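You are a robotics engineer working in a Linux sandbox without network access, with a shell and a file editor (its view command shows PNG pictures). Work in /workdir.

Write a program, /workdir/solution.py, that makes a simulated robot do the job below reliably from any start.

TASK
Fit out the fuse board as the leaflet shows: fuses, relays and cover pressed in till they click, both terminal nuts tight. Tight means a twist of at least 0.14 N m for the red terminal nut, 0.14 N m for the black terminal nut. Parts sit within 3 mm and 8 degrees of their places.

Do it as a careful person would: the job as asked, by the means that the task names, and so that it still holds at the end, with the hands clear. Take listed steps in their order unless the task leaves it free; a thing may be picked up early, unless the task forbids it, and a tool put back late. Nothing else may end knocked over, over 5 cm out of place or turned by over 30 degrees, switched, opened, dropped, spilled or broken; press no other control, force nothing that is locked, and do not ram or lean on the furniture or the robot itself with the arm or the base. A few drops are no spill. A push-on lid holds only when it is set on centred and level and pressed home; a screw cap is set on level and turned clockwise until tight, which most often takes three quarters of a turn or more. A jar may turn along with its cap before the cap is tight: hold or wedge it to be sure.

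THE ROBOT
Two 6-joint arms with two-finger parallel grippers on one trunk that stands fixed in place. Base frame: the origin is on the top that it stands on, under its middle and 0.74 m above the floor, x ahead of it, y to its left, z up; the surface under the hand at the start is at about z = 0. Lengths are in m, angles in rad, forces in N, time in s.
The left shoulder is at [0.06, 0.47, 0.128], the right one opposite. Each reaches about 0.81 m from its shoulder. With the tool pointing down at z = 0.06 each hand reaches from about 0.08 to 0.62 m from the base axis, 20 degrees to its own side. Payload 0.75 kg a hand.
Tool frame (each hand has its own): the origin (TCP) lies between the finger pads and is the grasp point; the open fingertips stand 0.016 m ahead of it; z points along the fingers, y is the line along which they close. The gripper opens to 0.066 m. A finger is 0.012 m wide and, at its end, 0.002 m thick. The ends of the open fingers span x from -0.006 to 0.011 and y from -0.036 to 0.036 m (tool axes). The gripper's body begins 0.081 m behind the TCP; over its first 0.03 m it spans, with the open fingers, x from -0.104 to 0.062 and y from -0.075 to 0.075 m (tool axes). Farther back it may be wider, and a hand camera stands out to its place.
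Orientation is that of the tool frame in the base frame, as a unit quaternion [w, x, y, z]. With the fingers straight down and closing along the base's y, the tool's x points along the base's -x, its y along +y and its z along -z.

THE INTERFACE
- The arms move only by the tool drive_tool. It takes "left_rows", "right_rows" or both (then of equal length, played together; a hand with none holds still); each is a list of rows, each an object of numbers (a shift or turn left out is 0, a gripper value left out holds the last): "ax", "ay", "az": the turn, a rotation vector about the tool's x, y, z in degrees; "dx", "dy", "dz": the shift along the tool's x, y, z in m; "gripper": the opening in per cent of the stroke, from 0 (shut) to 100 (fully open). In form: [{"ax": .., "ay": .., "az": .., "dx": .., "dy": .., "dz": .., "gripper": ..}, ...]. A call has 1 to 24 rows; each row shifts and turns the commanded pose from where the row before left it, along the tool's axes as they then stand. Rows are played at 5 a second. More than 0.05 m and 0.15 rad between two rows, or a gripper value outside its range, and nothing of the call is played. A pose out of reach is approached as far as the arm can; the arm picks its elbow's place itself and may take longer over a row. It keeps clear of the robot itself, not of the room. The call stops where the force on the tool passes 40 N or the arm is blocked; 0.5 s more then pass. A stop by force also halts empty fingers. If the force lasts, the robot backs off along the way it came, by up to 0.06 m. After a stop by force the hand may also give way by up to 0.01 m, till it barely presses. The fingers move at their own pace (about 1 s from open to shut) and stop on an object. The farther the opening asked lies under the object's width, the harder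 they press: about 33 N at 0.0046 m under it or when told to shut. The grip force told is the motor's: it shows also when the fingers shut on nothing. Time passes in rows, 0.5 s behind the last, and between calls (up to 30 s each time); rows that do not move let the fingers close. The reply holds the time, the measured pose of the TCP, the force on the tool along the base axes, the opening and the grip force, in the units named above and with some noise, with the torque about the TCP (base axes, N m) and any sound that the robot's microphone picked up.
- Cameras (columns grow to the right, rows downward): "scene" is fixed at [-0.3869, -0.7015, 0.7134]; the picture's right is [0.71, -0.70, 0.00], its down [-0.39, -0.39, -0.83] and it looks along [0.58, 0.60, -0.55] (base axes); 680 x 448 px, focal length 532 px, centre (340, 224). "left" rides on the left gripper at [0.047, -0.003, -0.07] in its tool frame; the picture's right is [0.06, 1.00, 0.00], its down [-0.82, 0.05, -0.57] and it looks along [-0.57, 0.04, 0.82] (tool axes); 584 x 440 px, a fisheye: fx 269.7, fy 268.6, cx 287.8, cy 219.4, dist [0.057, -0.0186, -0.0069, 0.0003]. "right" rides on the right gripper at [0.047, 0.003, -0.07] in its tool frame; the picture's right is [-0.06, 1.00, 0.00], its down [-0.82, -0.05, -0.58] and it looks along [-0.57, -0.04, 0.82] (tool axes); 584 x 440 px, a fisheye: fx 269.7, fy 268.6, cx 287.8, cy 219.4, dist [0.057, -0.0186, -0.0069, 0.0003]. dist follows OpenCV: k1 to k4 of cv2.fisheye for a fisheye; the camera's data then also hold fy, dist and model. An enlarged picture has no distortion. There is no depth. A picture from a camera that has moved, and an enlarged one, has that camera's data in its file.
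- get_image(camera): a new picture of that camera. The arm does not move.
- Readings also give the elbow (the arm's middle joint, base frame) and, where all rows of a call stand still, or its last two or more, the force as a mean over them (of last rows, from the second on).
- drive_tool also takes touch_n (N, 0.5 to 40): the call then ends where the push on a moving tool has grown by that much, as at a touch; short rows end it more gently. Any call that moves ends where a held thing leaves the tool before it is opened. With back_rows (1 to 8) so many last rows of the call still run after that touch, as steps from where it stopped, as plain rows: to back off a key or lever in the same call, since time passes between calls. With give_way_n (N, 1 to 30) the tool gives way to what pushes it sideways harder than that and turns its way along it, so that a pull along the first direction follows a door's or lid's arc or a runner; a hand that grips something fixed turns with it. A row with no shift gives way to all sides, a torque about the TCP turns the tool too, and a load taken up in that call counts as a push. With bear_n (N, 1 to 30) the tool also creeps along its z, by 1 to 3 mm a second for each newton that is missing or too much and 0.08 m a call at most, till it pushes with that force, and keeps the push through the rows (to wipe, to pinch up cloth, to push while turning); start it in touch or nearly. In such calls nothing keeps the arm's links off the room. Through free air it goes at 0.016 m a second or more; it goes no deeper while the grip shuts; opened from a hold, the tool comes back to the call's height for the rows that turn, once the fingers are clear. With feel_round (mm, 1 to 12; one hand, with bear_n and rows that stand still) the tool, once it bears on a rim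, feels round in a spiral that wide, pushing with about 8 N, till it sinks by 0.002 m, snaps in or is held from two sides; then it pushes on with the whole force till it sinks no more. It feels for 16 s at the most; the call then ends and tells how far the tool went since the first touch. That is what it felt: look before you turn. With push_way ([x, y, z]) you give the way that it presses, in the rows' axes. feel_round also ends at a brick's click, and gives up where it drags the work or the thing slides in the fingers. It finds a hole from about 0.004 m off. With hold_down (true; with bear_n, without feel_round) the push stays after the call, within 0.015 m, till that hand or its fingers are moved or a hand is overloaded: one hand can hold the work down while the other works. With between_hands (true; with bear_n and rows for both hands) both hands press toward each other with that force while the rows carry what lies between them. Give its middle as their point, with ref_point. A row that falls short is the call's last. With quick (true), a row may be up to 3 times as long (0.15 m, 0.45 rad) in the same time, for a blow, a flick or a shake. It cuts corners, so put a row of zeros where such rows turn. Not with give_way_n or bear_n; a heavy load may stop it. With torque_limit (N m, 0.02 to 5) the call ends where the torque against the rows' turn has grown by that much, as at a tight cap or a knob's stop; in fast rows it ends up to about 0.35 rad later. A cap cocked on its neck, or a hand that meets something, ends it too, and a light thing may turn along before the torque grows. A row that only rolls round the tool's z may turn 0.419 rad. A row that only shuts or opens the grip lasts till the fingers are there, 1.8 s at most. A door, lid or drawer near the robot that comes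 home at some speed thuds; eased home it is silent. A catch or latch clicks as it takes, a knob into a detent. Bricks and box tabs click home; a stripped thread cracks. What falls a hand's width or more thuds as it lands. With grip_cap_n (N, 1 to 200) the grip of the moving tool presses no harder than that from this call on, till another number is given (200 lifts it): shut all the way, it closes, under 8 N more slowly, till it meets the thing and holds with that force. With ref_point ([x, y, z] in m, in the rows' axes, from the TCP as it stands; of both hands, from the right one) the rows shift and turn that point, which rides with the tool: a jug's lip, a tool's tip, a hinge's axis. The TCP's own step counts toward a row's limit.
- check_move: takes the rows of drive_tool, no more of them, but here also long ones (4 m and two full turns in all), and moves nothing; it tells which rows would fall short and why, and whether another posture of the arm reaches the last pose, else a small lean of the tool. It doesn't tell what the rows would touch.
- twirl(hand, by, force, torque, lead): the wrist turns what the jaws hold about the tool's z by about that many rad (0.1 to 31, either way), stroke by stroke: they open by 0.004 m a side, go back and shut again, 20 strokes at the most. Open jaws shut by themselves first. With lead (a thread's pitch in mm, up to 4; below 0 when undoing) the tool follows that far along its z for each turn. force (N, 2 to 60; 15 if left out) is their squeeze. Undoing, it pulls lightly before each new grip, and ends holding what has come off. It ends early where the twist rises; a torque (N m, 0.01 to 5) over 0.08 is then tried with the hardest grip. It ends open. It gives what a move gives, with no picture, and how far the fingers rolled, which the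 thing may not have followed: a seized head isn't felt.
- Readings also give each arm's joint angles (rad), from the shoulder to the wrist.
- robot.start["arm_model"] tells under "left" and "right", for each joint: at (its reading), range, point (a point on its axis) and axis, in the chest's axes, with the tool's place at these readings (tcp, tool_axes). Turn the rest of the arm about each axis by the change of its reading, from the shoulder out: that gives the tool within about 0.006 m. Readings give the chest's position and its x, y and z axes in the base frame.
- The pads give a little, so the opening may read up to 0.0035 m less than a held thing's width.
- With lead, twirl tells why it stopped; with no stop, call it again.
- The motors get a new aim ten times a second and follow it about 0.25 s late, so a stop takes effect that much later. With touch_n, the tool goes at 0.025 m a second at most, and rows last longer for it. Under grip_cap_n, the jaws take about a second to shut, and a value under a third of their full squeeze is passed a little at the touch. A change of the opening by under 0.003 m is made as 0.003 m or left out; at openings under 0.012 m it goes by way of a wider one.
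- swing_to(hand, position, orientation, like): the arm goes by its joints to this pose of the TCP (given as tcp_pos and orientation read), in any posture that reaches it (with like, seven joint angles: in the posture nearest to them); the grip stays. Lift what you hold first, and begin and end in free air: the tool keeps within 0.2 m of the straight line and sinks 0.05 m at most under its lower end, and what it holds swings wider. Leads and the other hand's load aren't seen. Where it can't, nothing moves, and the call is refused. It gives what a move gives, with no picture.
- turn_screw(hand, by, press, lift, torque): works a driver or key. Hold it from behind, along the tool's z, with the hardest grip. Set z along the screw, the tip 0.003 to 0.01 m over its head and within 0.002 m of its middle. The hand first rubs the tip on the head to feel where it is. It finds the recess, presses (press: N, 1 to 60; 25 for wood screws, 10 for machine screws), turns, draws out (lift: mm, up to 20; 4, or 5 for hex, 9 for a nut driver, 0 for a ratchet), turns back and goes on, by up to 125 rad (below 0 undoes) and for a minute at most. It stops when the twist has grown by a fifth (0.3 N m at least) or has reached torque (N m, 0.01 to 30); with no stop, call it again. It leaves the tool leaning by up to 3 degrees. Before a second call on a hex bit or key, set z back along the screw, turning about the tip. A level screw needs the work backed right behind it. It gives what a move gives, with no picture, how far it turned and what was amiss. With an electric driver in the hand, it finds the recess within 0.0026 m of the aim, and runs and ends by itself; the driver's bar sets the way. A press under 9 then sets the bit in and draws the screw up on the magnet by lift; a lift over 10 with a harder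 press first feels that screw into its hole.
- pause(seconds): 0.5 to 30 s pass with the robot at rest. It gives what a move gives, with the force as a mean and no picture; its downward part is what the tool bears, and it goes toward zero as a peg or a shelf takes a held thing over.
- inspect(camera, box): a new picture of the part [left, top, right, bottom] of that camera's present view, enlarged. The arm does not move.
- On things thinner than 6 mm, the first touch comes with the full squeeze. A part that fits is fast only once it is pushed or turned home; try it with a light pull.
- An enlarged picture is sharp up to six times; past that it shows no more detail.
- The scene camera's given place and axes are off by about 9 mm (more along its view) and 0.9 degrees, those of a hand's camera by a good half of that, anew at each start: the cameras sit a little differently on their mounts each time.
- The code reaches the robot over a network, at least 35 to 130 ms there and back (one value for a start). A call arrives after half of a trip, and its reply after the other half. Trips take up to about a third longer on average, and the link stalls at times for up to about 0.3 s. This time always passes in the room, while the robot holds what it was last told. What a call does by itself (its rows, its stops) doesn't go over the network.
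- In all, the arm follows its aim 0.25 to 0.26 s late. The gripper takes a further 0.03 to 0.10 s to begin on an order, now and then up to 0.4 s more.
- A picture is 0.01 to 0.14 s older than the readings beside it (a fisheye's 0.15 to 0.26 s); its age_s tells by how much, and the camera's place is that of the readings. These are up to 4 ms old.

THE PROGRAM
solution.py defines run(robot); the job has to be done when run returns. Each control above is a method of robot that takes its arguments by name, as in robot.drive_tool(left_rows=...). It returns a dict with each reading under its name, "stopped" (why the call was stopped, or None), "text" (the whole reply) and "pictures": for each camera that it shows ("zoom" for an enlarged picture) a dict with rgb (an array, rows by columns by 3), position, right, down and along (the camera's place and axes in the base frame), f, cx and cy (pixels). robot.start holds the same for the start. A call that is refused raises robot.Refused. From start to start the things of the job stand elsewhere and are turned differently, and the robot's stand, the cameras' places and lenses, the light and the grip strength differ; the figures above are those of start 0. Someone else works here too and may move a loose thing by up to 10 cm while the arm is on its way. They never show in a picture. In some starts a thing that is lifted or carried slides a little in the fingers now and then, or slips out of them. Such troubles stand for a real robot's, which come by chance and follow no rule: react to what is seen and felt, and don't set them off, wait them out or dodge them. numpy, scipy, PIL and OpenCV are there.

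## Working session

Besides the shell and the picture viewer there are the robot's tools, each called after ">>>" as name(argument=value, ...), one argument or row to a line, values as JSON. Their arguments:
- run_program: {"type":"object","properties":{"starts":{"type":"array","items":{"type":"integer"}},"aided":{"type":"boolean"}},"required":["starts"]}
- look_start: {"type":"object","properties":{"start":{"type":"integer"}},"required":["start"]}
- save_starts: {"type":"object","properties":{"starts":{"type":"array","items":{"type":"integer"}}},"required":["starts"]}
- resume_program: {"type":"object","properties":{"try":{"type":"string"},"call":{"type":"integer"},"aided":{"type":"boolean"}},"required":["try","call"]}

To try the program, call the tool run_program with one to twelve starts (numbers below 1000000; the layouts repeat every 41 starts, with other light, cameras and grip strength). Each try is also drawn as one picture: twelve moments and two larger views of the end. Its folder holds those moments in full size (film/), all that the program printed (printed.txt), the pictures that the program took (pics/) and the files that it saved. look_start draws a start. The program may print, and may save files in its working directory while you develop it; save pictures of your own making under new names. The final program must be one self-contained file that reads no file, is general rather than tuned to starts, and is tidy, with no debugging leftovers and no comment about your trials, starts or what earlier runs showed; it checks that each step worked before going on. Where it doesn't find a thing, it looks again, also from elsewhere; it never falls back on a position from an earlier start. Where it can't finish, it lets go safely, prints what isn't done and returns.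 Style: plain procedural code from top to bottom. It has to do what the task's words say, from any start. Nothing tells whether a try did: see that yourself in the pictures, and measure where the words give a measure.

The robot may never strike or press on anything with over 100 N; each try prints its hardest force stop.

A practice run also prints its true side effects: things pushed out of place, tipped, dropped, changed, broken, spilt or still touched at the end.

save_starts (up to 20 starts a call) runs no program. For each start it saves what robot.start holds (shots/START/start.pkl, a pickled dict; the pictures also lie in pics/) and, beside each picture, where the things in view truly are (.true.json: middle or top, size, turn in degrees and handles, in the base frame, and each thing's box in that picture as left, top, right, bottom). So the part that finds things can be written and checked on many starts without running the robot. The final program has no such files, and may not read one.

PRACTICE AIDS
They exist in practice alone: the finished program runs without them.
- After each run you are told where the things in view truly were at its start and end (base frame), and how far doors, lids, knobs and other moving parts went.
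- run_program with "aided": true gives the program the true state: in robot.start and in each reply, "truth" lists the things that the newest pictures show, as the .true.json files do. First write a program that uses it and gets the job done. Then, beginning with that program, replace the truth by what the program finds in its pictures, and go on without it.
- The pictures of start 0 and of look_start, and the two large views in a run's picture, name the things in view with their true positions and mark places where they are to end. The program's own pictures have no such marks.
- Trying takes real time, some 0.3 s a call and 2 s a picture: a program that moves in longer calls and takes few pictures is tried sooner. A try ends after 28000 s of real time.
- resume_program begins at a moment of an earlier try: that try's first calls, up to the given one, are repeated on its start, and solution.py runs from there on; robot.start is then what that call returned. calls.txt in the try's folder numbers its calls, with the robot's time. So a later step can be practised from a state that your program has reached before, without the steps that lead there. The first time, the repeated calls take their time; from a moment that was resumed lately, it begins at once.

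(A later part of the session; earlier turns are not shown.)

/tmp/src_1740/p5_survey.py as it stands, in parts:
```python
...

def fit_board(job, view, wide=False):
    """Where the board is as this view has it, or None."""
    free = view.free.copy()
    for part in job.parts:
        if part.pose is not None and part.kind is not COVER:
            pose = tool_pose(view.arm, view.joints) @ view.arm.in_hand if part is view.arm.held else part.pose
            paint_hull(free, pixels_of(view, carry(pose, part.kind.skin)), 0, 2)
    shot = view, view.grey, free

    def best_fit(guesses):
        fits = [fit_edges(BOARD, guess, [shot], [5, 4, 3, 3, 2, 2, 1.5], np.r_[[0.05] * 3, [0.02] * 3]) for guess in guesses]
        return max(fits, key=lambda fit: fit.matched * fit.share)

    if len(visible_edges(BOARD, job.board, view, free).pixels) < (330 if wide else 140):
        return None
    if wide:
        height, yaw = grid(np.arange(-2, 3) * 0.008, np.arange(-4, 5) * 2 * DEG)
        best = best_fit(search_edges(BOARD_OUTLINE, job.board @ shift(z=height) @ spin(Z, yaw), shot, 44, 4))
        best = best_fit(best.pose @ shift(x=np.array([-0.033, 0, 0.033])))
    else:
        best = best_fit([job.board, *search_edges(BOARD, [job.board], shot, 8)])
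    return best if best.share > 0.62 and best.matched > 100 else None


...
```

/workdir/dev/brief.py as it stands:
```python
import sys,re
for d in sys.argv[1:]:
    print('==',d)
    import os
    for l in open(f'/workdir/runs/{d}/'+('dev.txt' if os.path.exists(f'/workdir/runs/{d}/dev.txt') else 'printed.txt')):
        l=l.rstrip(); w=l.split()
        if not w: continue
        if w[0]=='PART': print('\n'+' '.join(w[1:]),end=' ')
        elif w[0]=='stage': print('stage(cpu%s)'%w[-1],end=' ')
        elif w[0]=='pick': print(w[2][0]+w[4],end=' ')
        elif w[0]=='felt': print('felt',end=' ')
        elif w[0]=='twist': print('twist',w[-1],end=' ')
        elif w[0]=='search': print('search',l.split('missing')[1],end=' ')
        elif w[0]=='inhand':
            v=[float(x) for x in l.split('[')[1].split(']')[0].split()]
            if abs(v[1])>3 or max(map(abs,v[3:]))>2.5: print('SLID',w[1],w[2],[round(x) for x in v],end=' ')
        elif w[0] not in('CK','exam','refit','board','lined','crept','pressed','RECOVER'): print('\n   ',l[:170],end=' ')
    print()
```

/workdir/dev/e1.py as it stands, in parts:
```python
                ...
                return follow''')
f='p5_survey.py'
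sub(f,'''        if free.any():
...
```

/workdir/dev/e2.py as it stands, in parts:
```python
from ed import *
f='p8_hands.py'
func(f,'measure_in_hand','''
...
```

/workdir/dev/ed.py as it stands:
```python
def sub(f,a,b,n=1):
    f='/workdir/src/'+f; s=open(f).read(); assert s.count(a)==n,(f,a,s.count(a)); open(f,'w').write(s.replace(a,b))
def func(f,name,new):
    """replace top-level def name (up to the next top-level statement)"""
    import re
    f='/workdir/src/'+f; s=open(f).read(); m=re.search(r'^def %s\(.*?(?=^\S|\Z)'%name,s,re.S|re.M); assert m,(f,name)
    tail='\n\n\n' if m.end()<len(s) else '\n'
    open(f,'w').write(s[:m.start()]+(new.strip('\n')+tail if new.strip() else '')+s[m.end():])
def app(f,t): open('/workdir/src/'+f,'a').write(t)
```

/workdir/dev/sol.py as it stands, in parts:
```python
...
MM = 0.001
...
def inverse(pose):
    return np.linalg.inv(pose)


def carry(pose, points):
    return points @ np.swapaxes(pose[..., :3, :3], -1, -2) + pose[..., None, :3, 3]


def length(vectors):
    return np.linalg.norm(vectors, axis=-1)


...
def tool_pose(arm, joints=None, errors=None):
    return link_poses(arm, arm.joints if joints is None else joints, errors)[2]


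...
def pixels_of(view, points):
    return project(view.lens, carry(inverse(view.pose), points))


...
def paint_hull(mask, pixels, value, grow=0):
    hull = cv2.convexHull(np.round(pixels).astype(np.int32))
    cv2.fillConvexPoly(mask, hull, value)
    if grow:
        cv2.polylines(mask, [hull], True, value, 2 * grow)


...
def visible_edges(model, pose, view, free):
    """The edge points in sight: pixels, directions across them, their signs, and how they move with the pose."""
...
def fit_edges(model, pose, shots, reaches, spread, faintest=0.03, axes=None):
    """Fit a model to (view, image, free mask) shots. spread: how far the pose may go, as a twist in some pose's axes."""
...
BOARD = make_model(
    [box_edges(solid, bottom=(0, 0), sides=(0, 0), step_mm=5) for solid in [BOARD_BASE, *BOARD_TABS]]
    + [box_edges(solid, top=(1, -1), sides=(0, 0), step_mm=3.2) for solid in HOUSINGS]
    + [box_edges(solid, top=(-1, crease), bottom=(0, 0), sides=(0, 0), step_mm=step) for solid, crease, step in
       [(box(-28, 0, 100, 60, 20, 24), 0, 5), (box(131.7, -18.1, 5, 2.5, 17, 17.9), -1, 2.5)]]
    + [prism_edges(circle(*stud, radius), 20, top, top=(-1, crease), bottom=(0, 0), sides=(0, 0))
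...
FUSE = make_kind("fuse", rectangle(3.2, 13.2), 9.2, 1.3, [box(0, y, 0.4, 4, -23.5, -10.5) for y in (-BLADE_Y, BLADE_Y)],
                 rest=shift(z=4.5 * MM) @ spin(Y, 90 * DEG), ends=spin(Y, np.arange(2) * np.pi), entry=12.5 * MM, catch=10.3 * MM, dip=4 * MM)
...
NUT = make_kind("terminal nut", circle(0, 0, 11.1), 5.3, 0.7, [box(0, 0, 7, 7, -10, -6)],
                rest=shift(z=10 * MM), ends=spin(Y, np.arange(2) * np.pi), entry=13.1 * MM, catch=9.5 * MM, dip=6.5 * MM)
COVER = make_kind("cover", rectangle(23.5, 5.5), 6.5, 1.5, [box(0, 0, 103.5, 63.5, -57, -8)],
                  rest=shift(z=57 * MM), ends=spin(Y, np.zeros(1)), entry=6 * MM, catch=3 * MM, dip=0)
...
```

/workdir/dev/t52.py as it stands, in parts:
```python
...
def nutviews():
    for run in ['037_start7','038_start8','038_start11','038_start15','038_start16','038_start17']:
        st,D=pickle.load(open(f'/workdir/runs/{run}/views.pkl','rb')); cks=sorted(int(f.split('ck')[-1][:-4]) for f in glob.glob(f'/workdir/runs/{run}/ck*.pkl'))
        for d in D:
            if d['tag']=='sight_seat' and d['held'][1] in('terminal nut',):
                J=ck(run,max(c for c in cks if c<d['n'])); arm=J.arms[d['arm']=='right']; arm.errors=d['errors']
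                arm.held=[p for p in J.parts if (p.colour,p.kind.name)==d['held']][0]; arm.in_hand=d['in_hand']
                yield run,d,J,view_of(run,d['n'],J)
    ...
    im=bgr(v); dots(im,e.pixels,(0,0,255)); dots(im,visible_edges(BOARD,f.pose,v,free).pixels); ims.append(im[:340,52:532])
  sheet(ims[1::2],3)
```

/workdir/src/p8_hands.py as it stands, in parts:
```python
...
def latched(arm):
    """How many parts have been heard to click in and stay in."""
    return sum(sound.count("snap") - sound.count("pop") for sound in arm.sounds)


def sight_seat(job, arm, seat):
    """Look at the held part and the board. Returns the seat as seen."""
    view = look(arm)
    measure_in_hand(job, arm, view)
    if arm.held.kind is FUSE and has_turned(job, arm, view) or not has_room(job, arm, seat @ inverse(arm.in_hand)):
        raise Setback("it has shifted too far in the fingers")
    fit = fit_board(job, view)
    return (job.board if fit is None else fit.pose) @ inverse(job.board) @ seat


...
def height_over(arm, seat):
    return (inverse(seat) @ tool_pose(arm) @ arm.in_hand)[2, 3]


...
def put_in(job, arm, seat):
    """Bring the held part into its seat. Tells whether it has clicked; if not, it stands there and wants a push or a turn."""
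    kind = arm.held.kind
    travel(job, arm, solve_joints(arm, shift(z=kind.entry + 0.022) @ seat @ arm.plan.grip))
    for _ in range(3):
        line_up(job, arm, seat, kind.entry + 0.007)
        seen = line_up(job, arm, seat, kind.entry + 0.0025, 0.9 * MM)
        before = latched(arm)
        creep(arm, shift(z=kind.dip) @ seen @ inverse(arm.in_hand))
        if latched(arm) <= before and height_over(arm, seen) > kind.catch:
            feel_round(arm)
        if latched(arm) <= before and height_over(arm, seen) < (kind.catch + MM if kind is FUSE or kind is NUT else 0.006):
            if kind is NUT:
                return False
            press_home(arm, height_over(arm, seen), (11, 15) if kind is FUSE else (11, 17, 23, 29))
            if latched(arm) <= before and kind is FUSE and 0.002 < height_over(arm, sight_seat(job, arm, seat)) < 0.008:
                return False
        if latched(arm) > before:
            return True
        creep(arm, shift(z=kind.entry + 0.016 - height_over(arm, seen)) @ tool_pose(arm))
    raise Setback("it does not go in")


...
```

```bash
cd /workdir/dev; python3 - <<'E'
from ed import *
sub('p5_survey.py','''def fit_board(job, view, wide=False):
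    """Where the board is as this view has it, or None."""
    free = view.free.copy()
    for part in job.parts:
        if part.pose is not None and part.kind is not COVER:
            pose = tool_pose(view.arm, view.joints) @ view.arm.in_hand if part is view.arm.held else part.pose
            paint_hull(free, pixels_of(view, carry(pose, part.kind.skin)), 0, 2)
    shot = view, view.grey, free
''','''def board_shot(job, view):
    """A view with the parts that may hide the board masked out."""
    free = view.free.copy()
    for part in job.parts:
        if part.pose is not None and part.kind is not COVER:
            pose = tool_pose(view.arm, view.joints) @ view.arm.in_hand if part is view.arm.held else part.pose
            paint_hull(free, pixels_of(view, carry(pose, part.kind.skin)), 0, 2)
    return view, view.grey, free


def fit_board(job, view, wide=False):
    """Where the board is as this view has it, or None."""
    shot = board_shot(job, view)
''')
sub('p5_survey.py','visible_edges(BOARD, job.board, view, free).pixels','visible_edges(BOARD, job.board, view, shot[2]).pixels')
sub('p8_hands.py','''    """Look at the held part and the board. Returns the seat as seen."""''','''    """Look at the held part and the board. Returns the seat as seen; where little of the board shows, it is only slid a little."""''')
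sub('p8_hands.py','''    fit = fit_board(job, view)
    return (job.board if fit is None else fit.pose) @ inverse(job.board) @ seat''','''    fit = fit_board(job, view) or fit_edges(BOARD, job.board, [board_shot(job, view)], [6, 5, 4, 3, 2, 2, 1.5],
                                            np.r_[[0.004] * 3, 0.003, 0.003, 0.001])
    return (fit.pose if fit.share > 0.62 and fit.matched > 30 else job.board) @ inverse(job.board) @ seat''')
E
python3 build.py lib; sed "s/in('terminal nut',)/in('cover',)/; s/sheet(ims\[1::2\],3)/sheet(ims,3)/" t52.py > /tmp/t.py; cp /tmp/t.py t58.py; python3 t58.py
```

```text
038_start8 921 246 85 0.35 [-0.29  0.15  0.16]
038_start8 923 230 78 0.33 [-0.8  -0.46  0.18]
038_start11 770 235 91 0.38 [-0.65 -1.92  0.22]
038_start11 772 224 74 0.33 [-0.32 -1.38  0.15]
038_start15 822 241 93 0.39 [-0.47 -0.47  0.1 ]
038_start15 824 225 80 0.35 [-0.38 -0.05  0.15]
038_start16 902 255 106 0.41 [ 0.44 -0.89  0.8 ]
038_start16 904 244 90 0.36 [-0.22 -0.61  0.54]
```

View /workdir/view/a.png

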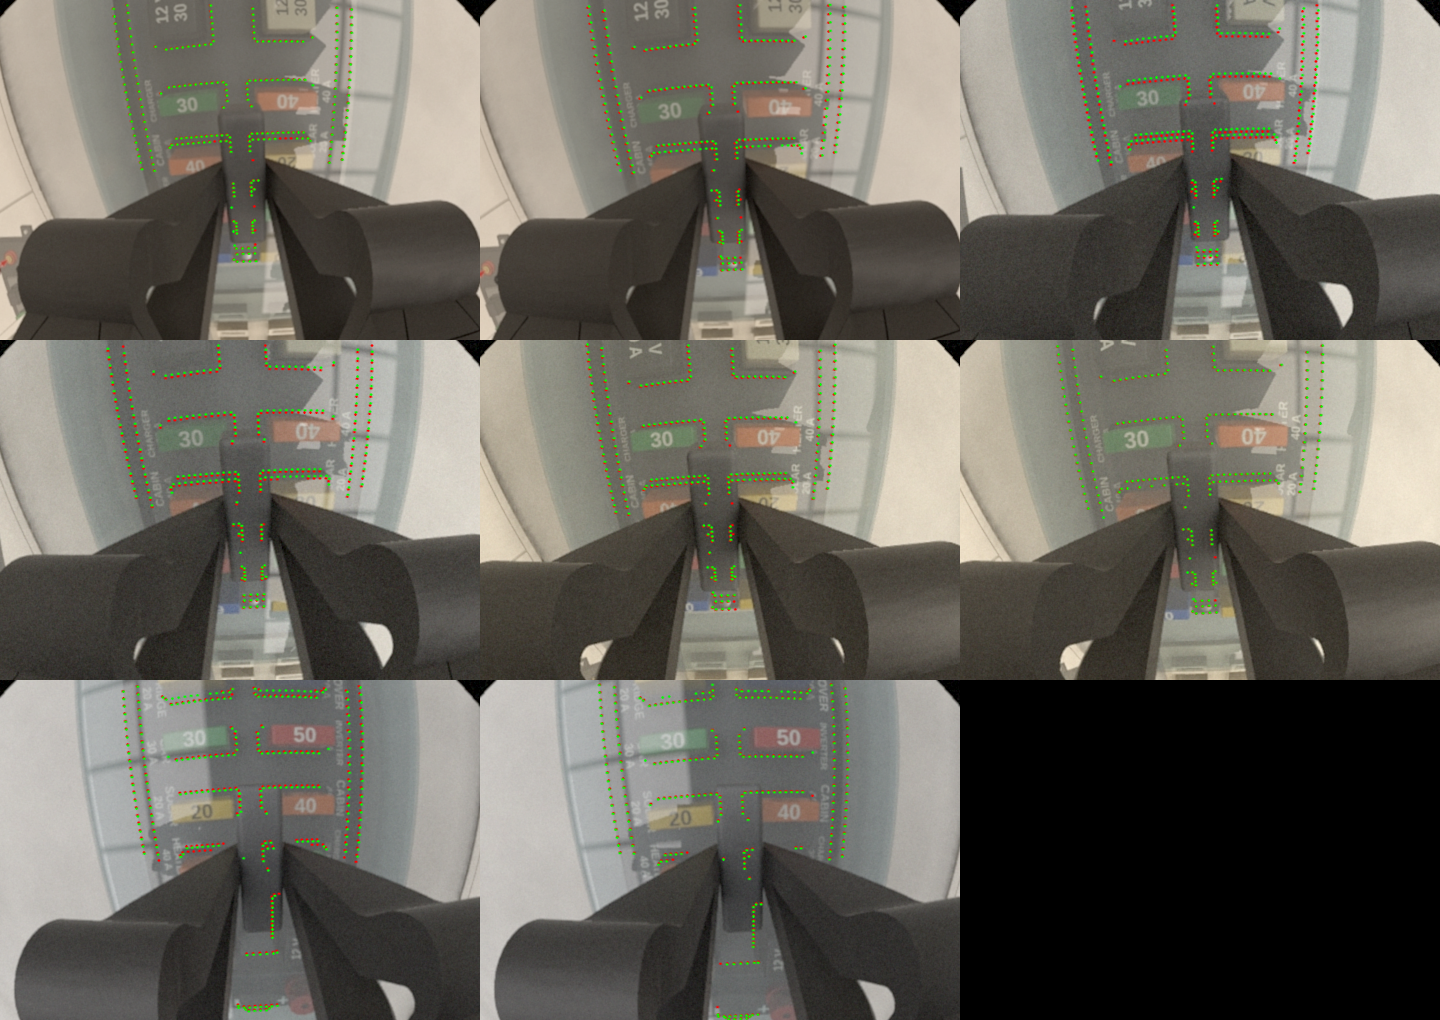

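```bash
cd /workdir/dev; python3 - <<'E'
from ed import *
sub('p8_hands.py','''        if latched(arm) <= before and height_over(arm, seen) < (kind.catch + MM if kind is FUSE or kind is NUT else 0.006):
''','''        centred = length((tool_pose(arm) @ arm.in_hand - seen)[:2, 3]) < 0.004
        if latched(arm) <= before and centred and height_over(arm, seen) < (kind.catch + MM if kind is FUSE or kind is NUT else 0.006):
''')
E
python3 build.py rec.py xd.py; cp -r ../src /tmp/src_2000; free -m; ps aux | grep -v grep | grep -c python
```

```text
1974 lines
               total        used        free      shared  buff/cache   available
Mem:            3984         373        2970          13         870        3611
Swap:              0           0           0
1
```

>>> run_program(
  starts=[18,19,20,21,22,24,25,26],
)

```text
start 18: the program ran to its end; ended at 1333 s after 992 calls; force stops 0; side effects: none; picture: runs/039_start18/film.png
truly, at the start (base frame, m): blue fuse middle [0.227, 0.183, 0.005], turned -100.0 degrees; red fuse middle [0.191, 0.384, 0.005], turned 18.0 degrees; orange fuse middle [0.429, 0.562, 0.005], turned 136.0 degrees; green fuse middle [0.262, 0.361, 0.005], turned 167.0 degrees; yellow fuse middle [0.455, 0.001, 0.005], turned 71.0 degrees; green fuse middle [0.162, 0.138, 0.005], turned 69.0 degrees; orange fuse middle [0.254, 0.254, 0.005], turned 138.0 degrees; black relay middle [0.339, 0.271, 0.018], turned 44.0 degrees; cream relay middle [0.177, 0.252, 0.018], turned 164.0 degrees; red terminal nut middle [0.196, -0.001, 0.008], turned 155.0 degrees; black terminal nut middle [0.458, -0.096, 0.008], turned -179.0 degrees; fuse cover middle [0.289, -0.26, 0.033], turned 89.0 degrees; leaflet middle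 [0.633, 0.006, 0.133], turned -98.0 degrees
truly, at the end (base frame, m): blue fuse middle [0.384, 0.206, 0.044], turned -90.0 degrees; red fuse middle [0.384, 0.173, 0.043], turned 90.0 degrees; orange fuse middle [0.336, 0.106, 0.044], turned 90.0 degrees; green fuse middle [0.384, 0.107, 0.043], turned -90.0 degrees; yellow fuse middle [0.336, 0.14, 0.043], turned -91.0 degrees; green fuse middle [0.336, 0.173, 0.043], turned -90.0 degrees; yellow fuse middle [0.336, 0.206, 0.043], turned -90.0 degrees; orange fuse middle [0.384, 0.14, 0.043], turned -90.0 degrees; black relay middle [0.386, 0.06, 0.045], turned -91.0 degrees; cream relay middle [0.333, 0.061, 0.045], turned 90.0 degrees; red terminal nut middle [0.396, -0.01, 0.038], turned 43.0 degrees; black terminal nut middle [0.324, -0.01, 0.038], turned -148.0 degrees; fuse cover middle [0.36, 0.128, 0.053], turned -90.0 degrees
The fuse board is fitted out.
END t 1332.7 calls 992 pics 135 {'thud': 0, 'pop': 0, 'crack': 0, 'left the tool': 0, 'snap': 11} setbacks 1 MB 260 cpu 150

start 19: the program ran to its end; ended at 1343 s after 769 calls; force stops 0; side effects: none; picture: runs/039_start19/film.png
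truly, at the start (base frame, m): blue fuse middle [0.085, 0.293, 0.005], turned 28.0 degrees; red fuse middle [0.399, 0.118, 0.005], turned -113.0 degrees; orange fuse middle [0.115, 0.024, 0.005], turned -99.0 degrees; green fuse middle [0.18, 0.07, 0.005], turned -41.0 degrees; yellow fuse middle [0.171, 0.25, 0.005], turned -72.0 degrees; green fuse middle [-0.005, 0.184, 0.005], turned 25.0 degrees; yellow fuse middle [0.149, 0.167, 0.005], turned -77.0 degrees; orange fuse middle [0.401, -0.017, 0.005], turned -71.0 degrees; black relay middle [0.196, -0.051, 0.018], turned -72.0 degrees; cream relay middle [0.454, 0.081, 0.018], turned 98.0 degrees; red terminal nut middle [0.136, -0.043, 0.008], turned 3.0 degrees; black terminal nut middle [0.122, -0.15, 0.008], turned 8.0 degrees; fuse cover middle [0.418, -0.391, 0.033], turned -46.0 degrees; leaflet middle [0.603, 0.009, 0.133], turned -87.0 degrees
truly, at the end (base frame, m): blue fuse middle [0.334, 0.056, 0.043], turned -90.0 degrees; red fuse middle [0.334, 0.023, 0.043], turned -90.0 degrees; orange fuse middle [0.334, -0.01, 0.043], turned -90.0 degrees; green fuse middle [0.334, -0.043, 0.044], turned -91.0 degrees; yellow fuse middle [0.286, 0.056, 0.043], turned -89.0 degrees; green fuse middle [0.286, 0.023, 0.043], turned -90.0 degrees; yellow fuse middle [0.286, -0.01, 0.043], turned -90.0 degrees; orange fuse middle [0.286, -0.043, 0.043], turned 89.0 degrees; black relay middle [0.335, -0.09, 0.045], turned -90.0 degrees; cream relay middle [0.284, -0.09, 0.045], turned 90.0 degrees; red terminal nut middle [0.346, -0.16, 0.038], turned -140.0 degrees; black terminal nut middle [0.274, -0.16, 0.038], turned -71.0 degrees; fuse cover middle [0.31, -0.022, 0.053], turned 90.0 degrees
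The fuse board is fitted out.
END t 1342.5 calls 769 pics 123 {'thud': 0, 'pop': 0, 'crack': 0, 'left the tool': 0, 'snap': 11} setbacks 1 MB 265 cpu 126

start 20: the program ran to its end; ended at 1461 s after 932 calls; force stops 0; side effects: none; picture: runs/039_start20/film.png
truly, at the start (base frame, m): blue fuse middle [0.228, 0.196, 0.005], turned -78.0 degrees; red fuse middle [0.193, 0.017, 0.005], turned 104.0 degrees; orange fuse middle [0.212, 0.078, 0.005], turned -114.0 degrees; green fuse middle [0.526, 0.391, 0.005], turned -98.0 degrees; yellow fuse middle [0.312, 0.184, 0.005], turned 1.0 degrees; green fuse middle [0.13, 0.249, 0.005], turned 67.0 degrees; yellow fuse middle [0.26, -0.005, 0.005], turned 110.0 degrees; orange fuse middle [0.192, 0.307, 0.005], turned -177.0 degrees; black relay middle [0.151, 0.086, 0.018], turned 158.0 degrees; cream relay middle [0.233, -0.093, 0.018], turned 128.0 degrees; red terminal nut middle [0.255, -0.157, 0.008], turned -171.0 degrees; black terminal nut middle [0.284, -0.412, 0.008], turned -72.0 degrees; fuse cover middle [0.439, -0.351, 0.033], turned 48.0 degrees; leaflet middle [0.63, 0.032, 0.133], turned -90.0 degrees
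truly, at the end (base frame, m): blue fuse middle [0.384, 0.106, 0.043], turned -91.0 degrees; red fuse middle [0.384, 0.073, 0.043], turned -91.0 degrees; orange fuse middle [0.384, 0.04, 0.043], turned -90.0 degrees; green fuse middle [0.336, 0.073, 0.043], turned -91.0 degrees; yellow fuse middle [0.336, 0.04, 0.044], turned -90.0 degrees; green fuse middle [0.384, 0.007, 0.043], turned -89.0 degrees; yellow fuse middle [0.336, 0.106, 0.043], turned -90.0 degrees; orange fuse middle [0.336, 0.007, 0.044], turned -90.0 degrees; black relay middle [0.385, -0.04, 0.045], turned -89.0 degrees; cream relay middle [0.334, -0.04, 0.045], turned 89.0 degrees; red terminal nut middle [0.396, -0.11, 0.038], turned 32.0 degrees; black terminal nut middle [0.324, -0.11, 0.038], turned -37.0 degrees; fuse cover middle [0.36, 0.028, 0.053], turned -90.0 degrees
The fuse board is fitted out.
END t 1460.7 calls 932 pics 124 {'thud': 0, 'pop': 0, 'crack': 0, 'left the tool': 0, 'snap': 11} setbacks 3 MB 247 cpu 122

start 21: the program ran to its end; ended at 1241 s after 687 calls; force stops 0; side effects: none; picture: runs/039_start21/film.png
truly, at the start (base frame, m): blue fuse middle [0.244, -0.011, 0.005], turned -40.0 degrees; red fuse middle [0.501, 0.002, 0.005], turned -140.0 degrees; orange fuse middle [0.221, 0.422, 0.005], turned -132.0 degrees; green fuse middle [0.2, 0.24, 0.005], turned -125.0 degrees; yellow fuse middle [0.485, -0.105, 0.005], turned 110.0 degrees; green fuse middle [0.46, 0.3, 0.005], turned 13.0 degrees; yellow fuse middle [0.196, 0.045, 0.005], turned -38.0 degrees; orange fuse middle [0.488, 0.106, 0.005], turned -139.0 degrees; black relay middle [0.078, 0.172, 0.018], turned 177.0 degrees; cream relay middle [0.249, 0.181, 0.018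], turned 176.0 degrees; red terminal nut middle [0.189, -0.085, 0.008], turned -64.0 degrees; black terminal nut middle [0.094, -0.138, 0.008], turned -47.0 degrees; fuse cover middle [0.43, -0.286, 0.033], turned 34.0 degrees; leaflet middle [0.665, 0.003, 0.133], turned -90.0 degrees
truly, at the end (base frame, m): blue fuse middle [0.384, 0.106, 0.044], turned 89.0 degrees; red fuse middle [0.384, 0.073, 0.043], turned 90.0 degrees; orange fuse middle [0.336, 0.007, 0.043], turned -90.0 degrees; green fuse middle [0.336, 0.073, 0.043], turned -90.0 degrees; yellow fuse middle [0.336, 0.106, 0.043], turned 91.0 degrees; green fuse middle [0.384, 0.007, 0.043], turned -90.0 degrees; yellow fuse middle [0.336, 0.04, 0.043], turned -91.0 degrees; orange fuse middle [0.384, 0.04, 0.043], turned -90.0 degrees; black relay middle [0.386, -0.04, 0.044], turned -91.0 degrees; cream relay middle [0.334, -0.04, 0.044], turned -92.0 degrees; red terminal nut middle [0.396, -0.11, 0.038], turned 12.0 degrees; black terminal nut middle [0.324, -0.11, 0.038], turned -75.0 degrees; fuse cover middle [0.36, 0.028, 0.053], turned -90.0 degrees
The fuse board is fitted out.
END t 1241.2 calls 687 pics 109 {'thud': 0, 'pop': 0, 'crack': 0, 'left the tool': 0, 'snap': 11} setbacks 0 MB 275 cpu 87

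start 22: the program ran to its end; ended at 1447 s after 885 calls; force stops 0; side effects: none; picture: runs/039_start22/film.png
truly, at the start (base frame, m): blue fuse middle [0.104, 0.228, 0.005], turned -61.0 degrees; red fuse middle [0.1, 0.013, 0.005], turned -155.0 degrees; orange fuse middle [0.193, -0.188, 0.005], turned 20.0 degrees; green fuse middle [0.227, 0.242, 0.009], turned 0.0 degrees; yellow fuse middle [0.439, -0.057, 0.005], turned -171.0 degrees; green fuse middle [0.419, 0.006, 0.005], turned -90.0 degrees; yellow fuse middle [0.163, -0.029, 0.005], turned 156.0 degrees; orange fuse middle [0.218, -0.019, 0.005], turned -177.0 degrees; black relay middle [0.414, 0.109, 0.018], turned -63.0 degrees; cream relay middle [0.466, 0.249, 0.018], turned 25.0 degrees; red terminal nut middle [0.164, -0.1, 0.008], turned 66.0 degrees; black terminal nut middle [0.053, -0.181, 0.008], turned 62.0 degrees; fuse cover middle [0.449, -0.441, 0.033], turned -167.0 degrees; leaflet middle [0.59, -0.068, 0.133], turned -86.0 degrees
truly, at the end (base frame, m): blue fuse middle [0.334, 0.006, 0.043], turned -89.0 degrees; red fuse middle [0.334, -0.027, 0.043], turned -90.0 degrees; orange fuse middle [0.286, -0.093, 0.043], turned 89.0 degrees; green fuse middle [0.286, -0.027, 0.043], turned -89.0 degrees; yellow fuse middle [0.286, 0.006, 0.043], turned -90.0 degrees; green fuse middle [0.334, -0.093, 0.043], turned -90.0 degrees; yellow fuse middle [0.286, -0.06, 0.043], turned -90.0 degrees; orange fuse middle [0.334, -0.06, 0.043], turned 90.0 degrees; black relay middle [0.336, -0.14, 0.044], turned -91.0 degrees; cream relay middle [0.284, -0.14, 0.044], turned -91.0 degrees; red terminal nut middle [0.346, -0.21, 0.038], turned 34.0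 degrees; black terminal nut middle [0.274, -0.21, 0.038], turned -41.0 degrees; fuse cover middle [0.31, -0.072, 0.053], turned -90.0 degrees
The fuse board is fitted out.
END t 1447.2 calls 885 pics 129 {'thud': 0, 'pop': 0, 'crack': 0, 'left the tool': 0, 'snap': 11} setbacks 0 MB 286 cpu 141

start 24: the program ran to its end; ended at 1223 s after 622 calls; force stops 0; side effects: none; picture: runs/039_start24/film.png
truly, at the start (base frame, m): blue fuse middle [0.206, -0.023, 0.005], turned 121.0 degrees; red fuse middle [0.228, 0.062, 0.005], turned 154.0 degrees; orange fuse middle [0.451, 0.327, 0.005], turned 93.0 degrees; green fuse middle [0.259, 0.378, 0.005], turned 82.0 degrees; yellow fuse middle [0.244, 0.283, 0.005], turned 178.0 degrees; green fuse middle [0.182, 0.214, 0.005], turned -151.0 degrees; yellow fuse middle [0.418, 0.382, 0.005], turned 174.0 degrees; orange fuse middle [0.181, 0.303, 0.005], turned -9.0 degrees; black relay middle [0.301, 0.158, 0.018], turned -69.0 degrees; cream relay middle [0.496, 0.059, 0.018], turned 120.0 degrees; red terminal nut middle [0.212, -0.204, 0.008], turned -52.0 degrees; black terminal nut middle [0.23, -0.142, 0.008], turned 52.0 degrees; fuse cover middle [0.313, -0.332, 0.033], turned 89.0 degrees; leaflet middle [0.643, 0.077, 0.133], turned -91.0 degrees
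truly, at the end (base frame, m): blue fuse middle [0.384, 0.106, 0.043], turned 90.0 degrees; red fuse middle [0.384, 0.073, 0.043], turned -90.0 degrees; orange fuse middle [0.336, 0.006, 0.043], turned -90.0 degrees; green fuse middle [0.384, 0.007, 0.043], turned -90.0 degrees; yellow fuse middle [0.336, 0.106, 0.043], turned -90.0 degrees; green fuse middle [0.336, 0.073, 0.043], turned -90.0 degrees; yellow fuse middle [0.336, 0.04, 0.043], turned -89.0 degrees; orange fuse middle [0.384, 0.04, 0.043], turned -89.0 degrees; black relay middle [0.386, -0.04, 0.044], turned 90.0 degrees; cream relay middle [0.334, -0.04, 0.044], turned 91.0 degrees; red terminal nut middle [0.396, -0.11, 0.038], turned -168.0 degrees; black terminal nut middle [0.324, -0.11, 0.038], turned 168.0 degrees; fuse cover middle [0.36, 0.028, 0.053], turned 90.0 degrees
The fuse board is fitted out.
END t 1222.6 calls 622 pics 101 {'thud': 0, 'pop': 0, 'crack': 0, 'left the tool': 0, 'snap': 11} setbacks 0 MB 233 cpu 68

start 25: the program ran to its end; ended at 461 s after 300 calls; force stops 0; side effects: none; picture: runs/039_start25/film.png
truly, at the start (base frame, m): blue fuse middle [0.211, 0.189, 0.005], turned 176.0 degrees; red fuse middle [0.432, 0.347, 0.005], turned 62.0 degrees; orange fuse middle [0.263, 0.134, 0.005], turned 102.0 degrees; green fuse middle [0.112, 0.292, 0.005], turned -50.0 degrees; yellow fuse middle [0.559, 0.314, 0.005], turned -144.0 degrees; green fuse middle [0.208, 0.008, 0.005], turned 150.0 degrees; yellow fuse middle [0.342, 0.173, 0.005], turned -31.0 degrees; orange fuse middle [0.255, 0.381, 0.005], turned 74.0 degrees; black relay middle [0.361, 0.398, 0.018], turned 58.0 degrees; cream relay middle [0.178, 0.078, 0.018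], turned 50.0 degrees; red terminal nut middle [0.21, -0.045, 0.008], turned -173.0 degrees; black terminal nut middle [0.199, -0.132, 0.008], turned -83.0 degrees; fuse cover middle [0.346, -0.287, 0.033], turned -99.0 degrees; leaflet middle [0.602, 0.045, 0.133], turned -83.0 degrees
truly, at the end (base frame, m): blue fuse middle [0.384, 0.106, 0.043], turned -90.0 degrees; red fuse middle [0.384, 0.073, 0.043], turned -90.0 degrees; orange fuse middle [0.384, 0.04, 0.043], turned -91.0 degrees; green fuse middle [0.112, 0.292, 0.005], turned -50.0 degrees; green fuse middle [0.384, 0.007, 0.047], turned 90.0 degrees; yellow fuse middle [0.342, 0.173, 0.005], turned -31.0 degrees; orange fuse middle [0.255, 0.381, 0.005], turned 74.0 degrees; black relay middle [0.361, 0.398, 0.018], turned 58.0 degrees; cream relay middle [0.178, 0.078, 0.018], turned 50.0 degrees; red terminal nut middle [0.21, -0.045, 0.008], turned -173.0 degrees; black terminal nut middle [0.199, -0.132, 0.008], turned -83.0 degrees; fuse cover middle [0.346, -0.287, 0.033], turned -99.0 degrees; leaflet middle [0.602, 0.045, 0.133], turned -83.0 degrees
  r = _umath_linalg.det(a, signature=signature)
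Not done: the green fuse, the yellow fuse, the green fuse, the yellow fuse, the orange fuse, the cream relay, the black relay, the black terminal nut, the red terminal nut, the clear cover.
END t 461.3 calls 300 pics 58 {'thud': 0, 'pop': 0, 'crack': 0, 'left the tool': 0, 'snap': 3} setbacks 14 MB 275 cpu 79

start 26: the program ran to its end; ended at 1718 s after 1094 calls; force stops 0; side effects: none; picture: runs/039_start26/film.png
truly, at the start (base frame, m): blue fuse middle [0.386, 0.419, 0.005], turned -113.0 degrees; red fuse middle [0.242, 0.076, 0.005], turned -169.0 degrees; orange fuse middle [0.162, 0.275, 0.005], turned 148.0 degrees; green fuse middle [0.476, 0.222, 0.005], turned 100.0 degrees; yellow fuse middle [0.479, 0.039, 0.005], turned 95.0 degrees; green fuse middle [0.457, 0.289, 0.005], turned -60.0 degrees; yellow fuse middle [0.412, 0.205, 0.012], turned 180.0 degrees; orange fuse middle [0.197, 0.357, 0.005], turned 92.0 degrees; black relay middle [0.447, 0.371, 0.018], turned -108.0 degrees; cream relay middle [0.211, -0.004, 0.018], turned 137.0 degrees; red terminal nut middle [0.205, -0.197, 0.008], turned 38.0 degrees; black terminal nut middle [0.174, -0.344, 0.008], turned -170.0 degrees; fuse cover middle [0.53, -0.332, 0.033], turned -5.0 degrees; leaflet middle [0.631, 0.092, 0.133], turned -86.0 degrees
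truly, at the end (base frame, m): blue fuse middle [0.384, 0.106, 0.043], turned -90.0 degrees; red fuse middle [0.384, 0.073, 0.043], turned 90.0 degrees; orange fuse middle [0.384, 0.04, 0.043], turned -90.0 degrees; green fuse middle [0.384, 0.007, 0.043], turned 90.0 degrees; yellow fuse middle [0.336, 0.106, 0.043], turned 90.0 degrees; green fuse middle [0.336, 0.073, 0.043], turned -90.0 degrees; yellow fuse middle [0.336, 0.039, 0.044], turned -90.0 degrees; orange fuse middle [0.336, 0.007, 0.043], turned -89.0 degrees; black relay middle [0.386, -0.04, 0.044], turned -90.0 degrees; cream relay middle [0.334, -0.04, 0.044], turned 89.0 degrees; red terminal nut middle [0.396, -0.11, 0.038], turned 39.0 degrees; black terminal nut middle [0.324, -0.11, 0.038], turned 176.0 degrees; fuse cover middle [0.36, 0.028, 0.053], turned -90.0 degrees
The fuse board is fitted out.
END t 1717.7 calls 1094 pics 162 {'thud': 0, 'pop': 2, 'crack': 0, 'left the tool': 0, 'snap': 13} setbacks 4 MB 297 cpu 333
```

```bash
cd /workdir/dev; python3 brief.py 039_start{18,19,20,21,22,24,25,26}
```

```text
== 039_start18
search  [] 
0 blue fuse 38@111 l6.9 
1 red fuse 74@159 l7.6 
2 orange fuse 106@197 stage(cpu4) l3.3 l6.0 
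3 green fuse 203@270 stage(cpu7) l3.7 stage(cpu10) l1.6 
    Setback with the green fuse: it is not where it was. 
3 green fuse 373@337 stage(cpu8) l3.2 l6.1 
4 yellow fuse 459@417 l5.5 
5 green fuse 489@461 stage(cpu4) l3.3 l5.8 
    TIPS 583@555 True 
6 yellow fuse 583@555 stage(cpu4) l8.8 stage(cpu5) l3.3 l5.5 
7 orange fuse 674@671 l5.9 
8 cream relay 702@716 l2.2 felt 
9 black relay 729@757 search  [] l2.4 felt 
10 black terminal nut 777@850 r2.6 twist True 
11 red terminal nut 869@1065 r2.9 twist True 
12 clear cover 963@1283 r4.5 
    The fuse board is fitted out. 
    END t 1332.7 calls 992 pics 135 {'thud': 0, 'pop': 0, 'crack': 0, 'left the tool': 0, 'snap': 11} setbacks 1 MB 260 cpu 150 
== 039_start19
search  [] 
0 blue fuse 36@99 l6.7 
1 red fuse 69@142 stage(cpu4) l3.4 l5.7 
2 orange fuse 116@222 l6.3 
3 green fuse 148@269 l5.6 felt 
4 yellow fuse 176@317 stage(cpu6) l3.4 l6.0 
    TIPS 284@408 True 
5 green fuse 284@408 l6.9 
    TIPS 317@465 True 
6 yellow fuse 317@465 stage(cpu3) l3.3 l6.0 
    TIPS 414@564 True 
7 orange fuse 414@564 stage(cpu8) r7.7 
    Setback with the orange fuse: something is in the fingers' way. 
7 orange fuse 426@603 stage(cpu6) r13.4 SLID 447@651 0.76 [0, 0, 0, 3, 1, 0] stage(cpu8) r3.4 SLID 471@696 0.8 [0, 0, 0, -3, 0, 0] r5.6 
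    TIPS 514@766 True 
8 cream relay 514@766 l2.8 felt 
9 black relay 540@814 r1.7 felt 
10 black terminal nut 569@866 r2.2 twist True 
11 red terminal nut 660@1085 r2.0 twist True 
12 clear cover 744@1291 r2.5 SLID 759@1317 0.94 [0, 0, 0, 1, 0, -5] felt 
    The fuse board is fitted out. 
    END t 1342.5 calls 769 pics 123 {'thud': 0, 'pop': 0, 'crack': 0, 'left the tool': 0, 'snap': 11} setbacks 1 MB 265 cpu 126 
== 039_start20
search  [] 
0 blue fuse 25@65 l6.7 
    TIPS 71@151 True 
1 red fuse 71@151 stage(cpu11) l3.4 l5.5 
    TIPS 128@256 True 
2 orange fuse 128@256 l5.6 SLID 150@288 1.0 [0, -2, 0, 3, 0, 0] 
    TIPS 175@325 True 
3 green fuse 175@325 l8.8 
    TIPS 213@388 True 
4 yellow fuse 213@388 stage(cpu13) r7.1 l5.5 
5 green fuse 278@496 l6.1 
    TIPS 321@566 True 
6 yellow fuse 321@566 stage(cpu6) l6.9 l5.9 
    TIPS 412@664 True 
7 orange fuse 412@664 l18.9 
    Setback with the orange fuse: the left arm was stopped: out of reach. 
7 orange fuse 437@679 stage(cpu4) l3.5 l6.1 
    TIPS 595@785 True 
8 cream relay 595@785 r1.9 felt 
9 black relay 621@837 r2.3 
    Setback with the black relay: something is in the fingers' way. 
9 black relay 636@868 stage(cpu3) r2.3 
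    Setback with the black relay: something is in the fingers' way. 
9 black relay 671@905 stage(cpu4) l2.9 felt 
10 black terminal nut 721@965 r2.6 felt twist True 
11 red terminal nut 810@1187 r2.3 twist True 
12 clear cover 901@1412 r3.2 
    The fuse board is fitted out. 
    END t 1460.7 calls 932 pics 124 {'thud': 0, 'pop': 0, 'crack': 0, 'left the tool': 0, 'snap': 11} setbacks 3 MB 247 cpu 122 
== 039_start21
search  [] 
0 blue fuse 25@65 l6.2 
1 red fuse 51@121 stage(cpu3) r4.8 r5.6 
    TIPS 118@226 True 
2 orange fuse 118@226 stage(cpu4) l3.9 l5.3 
    TIPS 182@326 True 
3 green fuse 182@326 l7.0 
    TIPS 221@384 True 
4 yellow fuse 221@384 stage(cpu10) r3.9 r5.6 
    TIPS 302@494 True 
5 green fuse 302@494 l6.1 
6 yellow fuse 334@537 l5.8 
    TIPS 376@594 True 
7 orange fuse 376@594 l8.6 SLID 400@624 0.92 [0, -2, 0, 4, 0, -4] 
    TIPS 418@650 True 
8 cream relay 418@650 l2.6 felt 
9 black relay 443@697 l3.1 felt 
10 black terminal nut 472@748 r2.3 twist True 
11 red terminal nut 565@975 r2.4 twist True 
12 clear cover 660@1202 r3.1 
    The fuse board is fitted out. 
    END t 1241.2 calls 687 pics 109 {'thud': 0, 'pop': 0, 'crack': 0, 'left the tool': 0, 'snap': 11} setbacks 0 MB 275 cpu 87 
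== 039_start22
search  [] 
0 blue fuse 39@116 stage(cpu4) l3.4 l5.5 
    TIPS 176@228 True 
1 red fuse 176@228 stage(cpu4) l3.5 l5.4 
2 orange fuse 230@322 r5.4 felt 
3 green fuse 256@368 stage(cpu7) l4.4 SLID 272@409 0.97 [0, 0, 0, 3, 0, 0] l6.0 felt 
    TIPS 317@484 True 
4 yellow fuse 317@484 stage(cpu4) r3.6 SLID 336@512 0.85 [0, 0, 0, 3, 0, 0] l5.7 
5 green fuse 372@567 stage(cpu6) l4.5 l5.9 
6 yellow fuse 518@660 stage(cpu7) r3.3 l5.7 
7 orange fuse 574@756 r6.2 felt 
8 cream relay 608@813 search  [] l3.7 SLID 643@881 0.83 [0, 0, 0, 0, 0, -3] felt 
9 black relay 653@904 l4.2 felt 
10 black terminal nut 677@948 r2.3 twist True 
11 red terminal nut 773@1185 r2.1 felt twist True 
12 clear cover 855@1401 r2.2 
    The fuse board is fitted out. 
    END t 1447.2 calls 885 pics 129 {'thud': 0, 'pop': 0, 'crack': 0, 'left the tool': 0, 'snap': 11} setbacks 0 MB 286 cpu 141 
== 039_start24
search  [] 
0 blue fuse 27@77 r5.7 
    TIPS 70@167 True 
1 red fuse 70@167 l5.4 
    TIPS 111@227 True 
2 orange fuse 111@227 l8.1 
3 green fuse 139@273 l6.5 
    TIPS 182@342 True 
4 yellow fuse 182@342 l6.6 
5 green fuse 212@395 l6.2 
    TIPS 256@460 True 
6 yellow fuse 256@460 stage(cpu4) l3.4 l6.7 SLID 303@529 0.96 [0, 0, 0, 0, 0, -4] 
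    TIPS 321@557 True 
7 orange fuse 321@557 l5.8 felt 
8 cream relay 357@614 l3.0 SLID 372@638 0.8 [0, 0, 0, 1, 0, -3] felt 
9 black relay 384@668 l3.0 felt 
10 black terminal nut 410@719 r2.2 twist True 
11 red terminal nut 500@966 r2.4 twist True 
12 clear cover 589@1174 r3.3 
    The fuse board is fitted out. 
    END t 1222.6 calls 622 pics 101 {'thud': 0, 'pop': 0, 'crack': 0, 'left the tool': 0, 'snap': 11} setbacks 0 MB 233 cpu 68 
== 039_start25
search  [] 
0 blue fuse 35@96 l5.8 
    Setback with the blue fuse: it is not where it was. 
0 blue fuse 42@116 stage(cpu5) l3.3 l5.5 
1 red fuse 143@192 stage(cpu3) l3.9 l5.4 
    TIPS 206@288 True 
2 orange fuse 206@288 l6.7 
    TIPS 245@349 True 
3 green fuse 245@349 stage(cpu9) r3.5 r6.3 
    Setback with the green fuse: SVD did not converge. 
3 green fuse 299@459 
    Setback with the green fuse: cannot convert float NaN to integer. 
3 green fuse 299@459 
    Setback with the green fuse: cannot convert float NaN to integer. 
3 green fuse 299@459 
    Setback with the green fuse: cannot convert float NaN to integer. 
3 green fuse 299@459 
    Setback with the green fuse: cannot convert float NaN to integer. 
3 green fuse 299@459 
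    Setback with the green fuse: cannot convert float NaN to integer. 
3 green fuse 299@459 
    Setback with the green fuse: cannot convert float NaN to integer. 
3 green fuse 299@459 
    Setback with the green fuse: cannot convert float NaN to integer. 
3 green fuse 299@459 
    Setback with the green fuse: cannot convert float NaN to integer. 
3 green fuse 299@459 
    Setback with the green fuse: cannot convert float NaN to integer. 
    Setback with the left arm's way back: cannot convert float NaN to integer. 
    Setback with the left arm's way back: cannot convert float NaN to integer. 
    Setback with the left arm's way back: cannot convert float NaN to integer. 
    Not done: the green fuse, the yellow fuse, the green fuse, the yellow fuse, the orange fuse, the cream relay, the black relay, the black terminal nut, the red terminal nu 
    END t 461.3 calls 300 pics 58 {'thud': 0, 'pop': 0, 'crack': 0, 'left the tool': 0, 'snap': 3} setbacks 14 MB 275 cpu 79 
== 039_start26
search  [] 
0 blue fuse 52@150 l5.5 
1 red fuse 78@194 r6.0 SLID 95@226 0.96 [0, 0, 0, -1, 0, -3] felt 
    TIPS 122@281 True 
2 orange fuse 122@281 stage(cpu3) l3.5 l5.4 
    TIPS 250@370 True 
3 green fuse 250@370 stage(cpu3) l3.5 l5.4 
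    Setback with the green fuse: the left arm cannot reach there. 
3 green fuse 326@470 stage(cpu68) r3.9 
    Setback with the green fuse: it is not where it was. 
3 green fuse 333@514 
    TIPS 356@562 False stage(cpu12) l5.3 l6.1 
    Setback with the green fuse: the left arm cannot reach there. 
3 green fuse 416@663 stage(cpu80) r4.1 SLID 433@720 0.61 [0, 0, 0, 0, 3, -8] stage(cpu14) r1.3 
    Setback with the green fuse: the fingers did not get it. 
3 green fuse 478@777 search  [] stage(cpu8) r5.4 
4 yellow fuse 526@842 r6.2 
    TIPS 566@914 True 
5 green fuse 566@914 stage(cpu4) l3.5 l5.7 
6 yellow fuse 643@994 stage(cpu5) l5.3 l5.6 felt 
7 orange fuse 696@1078 stage(cpu4) l3.7 l5.8 
8 cream relay 826@1159 r1.9 felt 
9 black relay 850@1203 l3.1 felt 
10 black terminal nut 877@1253 r2.8 twist True 
11 red terminal nut 977@1467 r2.4 felt twist True 
12 clear cover 1067@1675 r3.2 
    The fuse board is fitted out. 
    END t 1717.7 calls 1094 pics 162 {'thud': 0, 'pop': 2, 'crack': 0, 'left the tool': 0, 'snap': 13} setbacks 4 MB 297 cpu 333 
```

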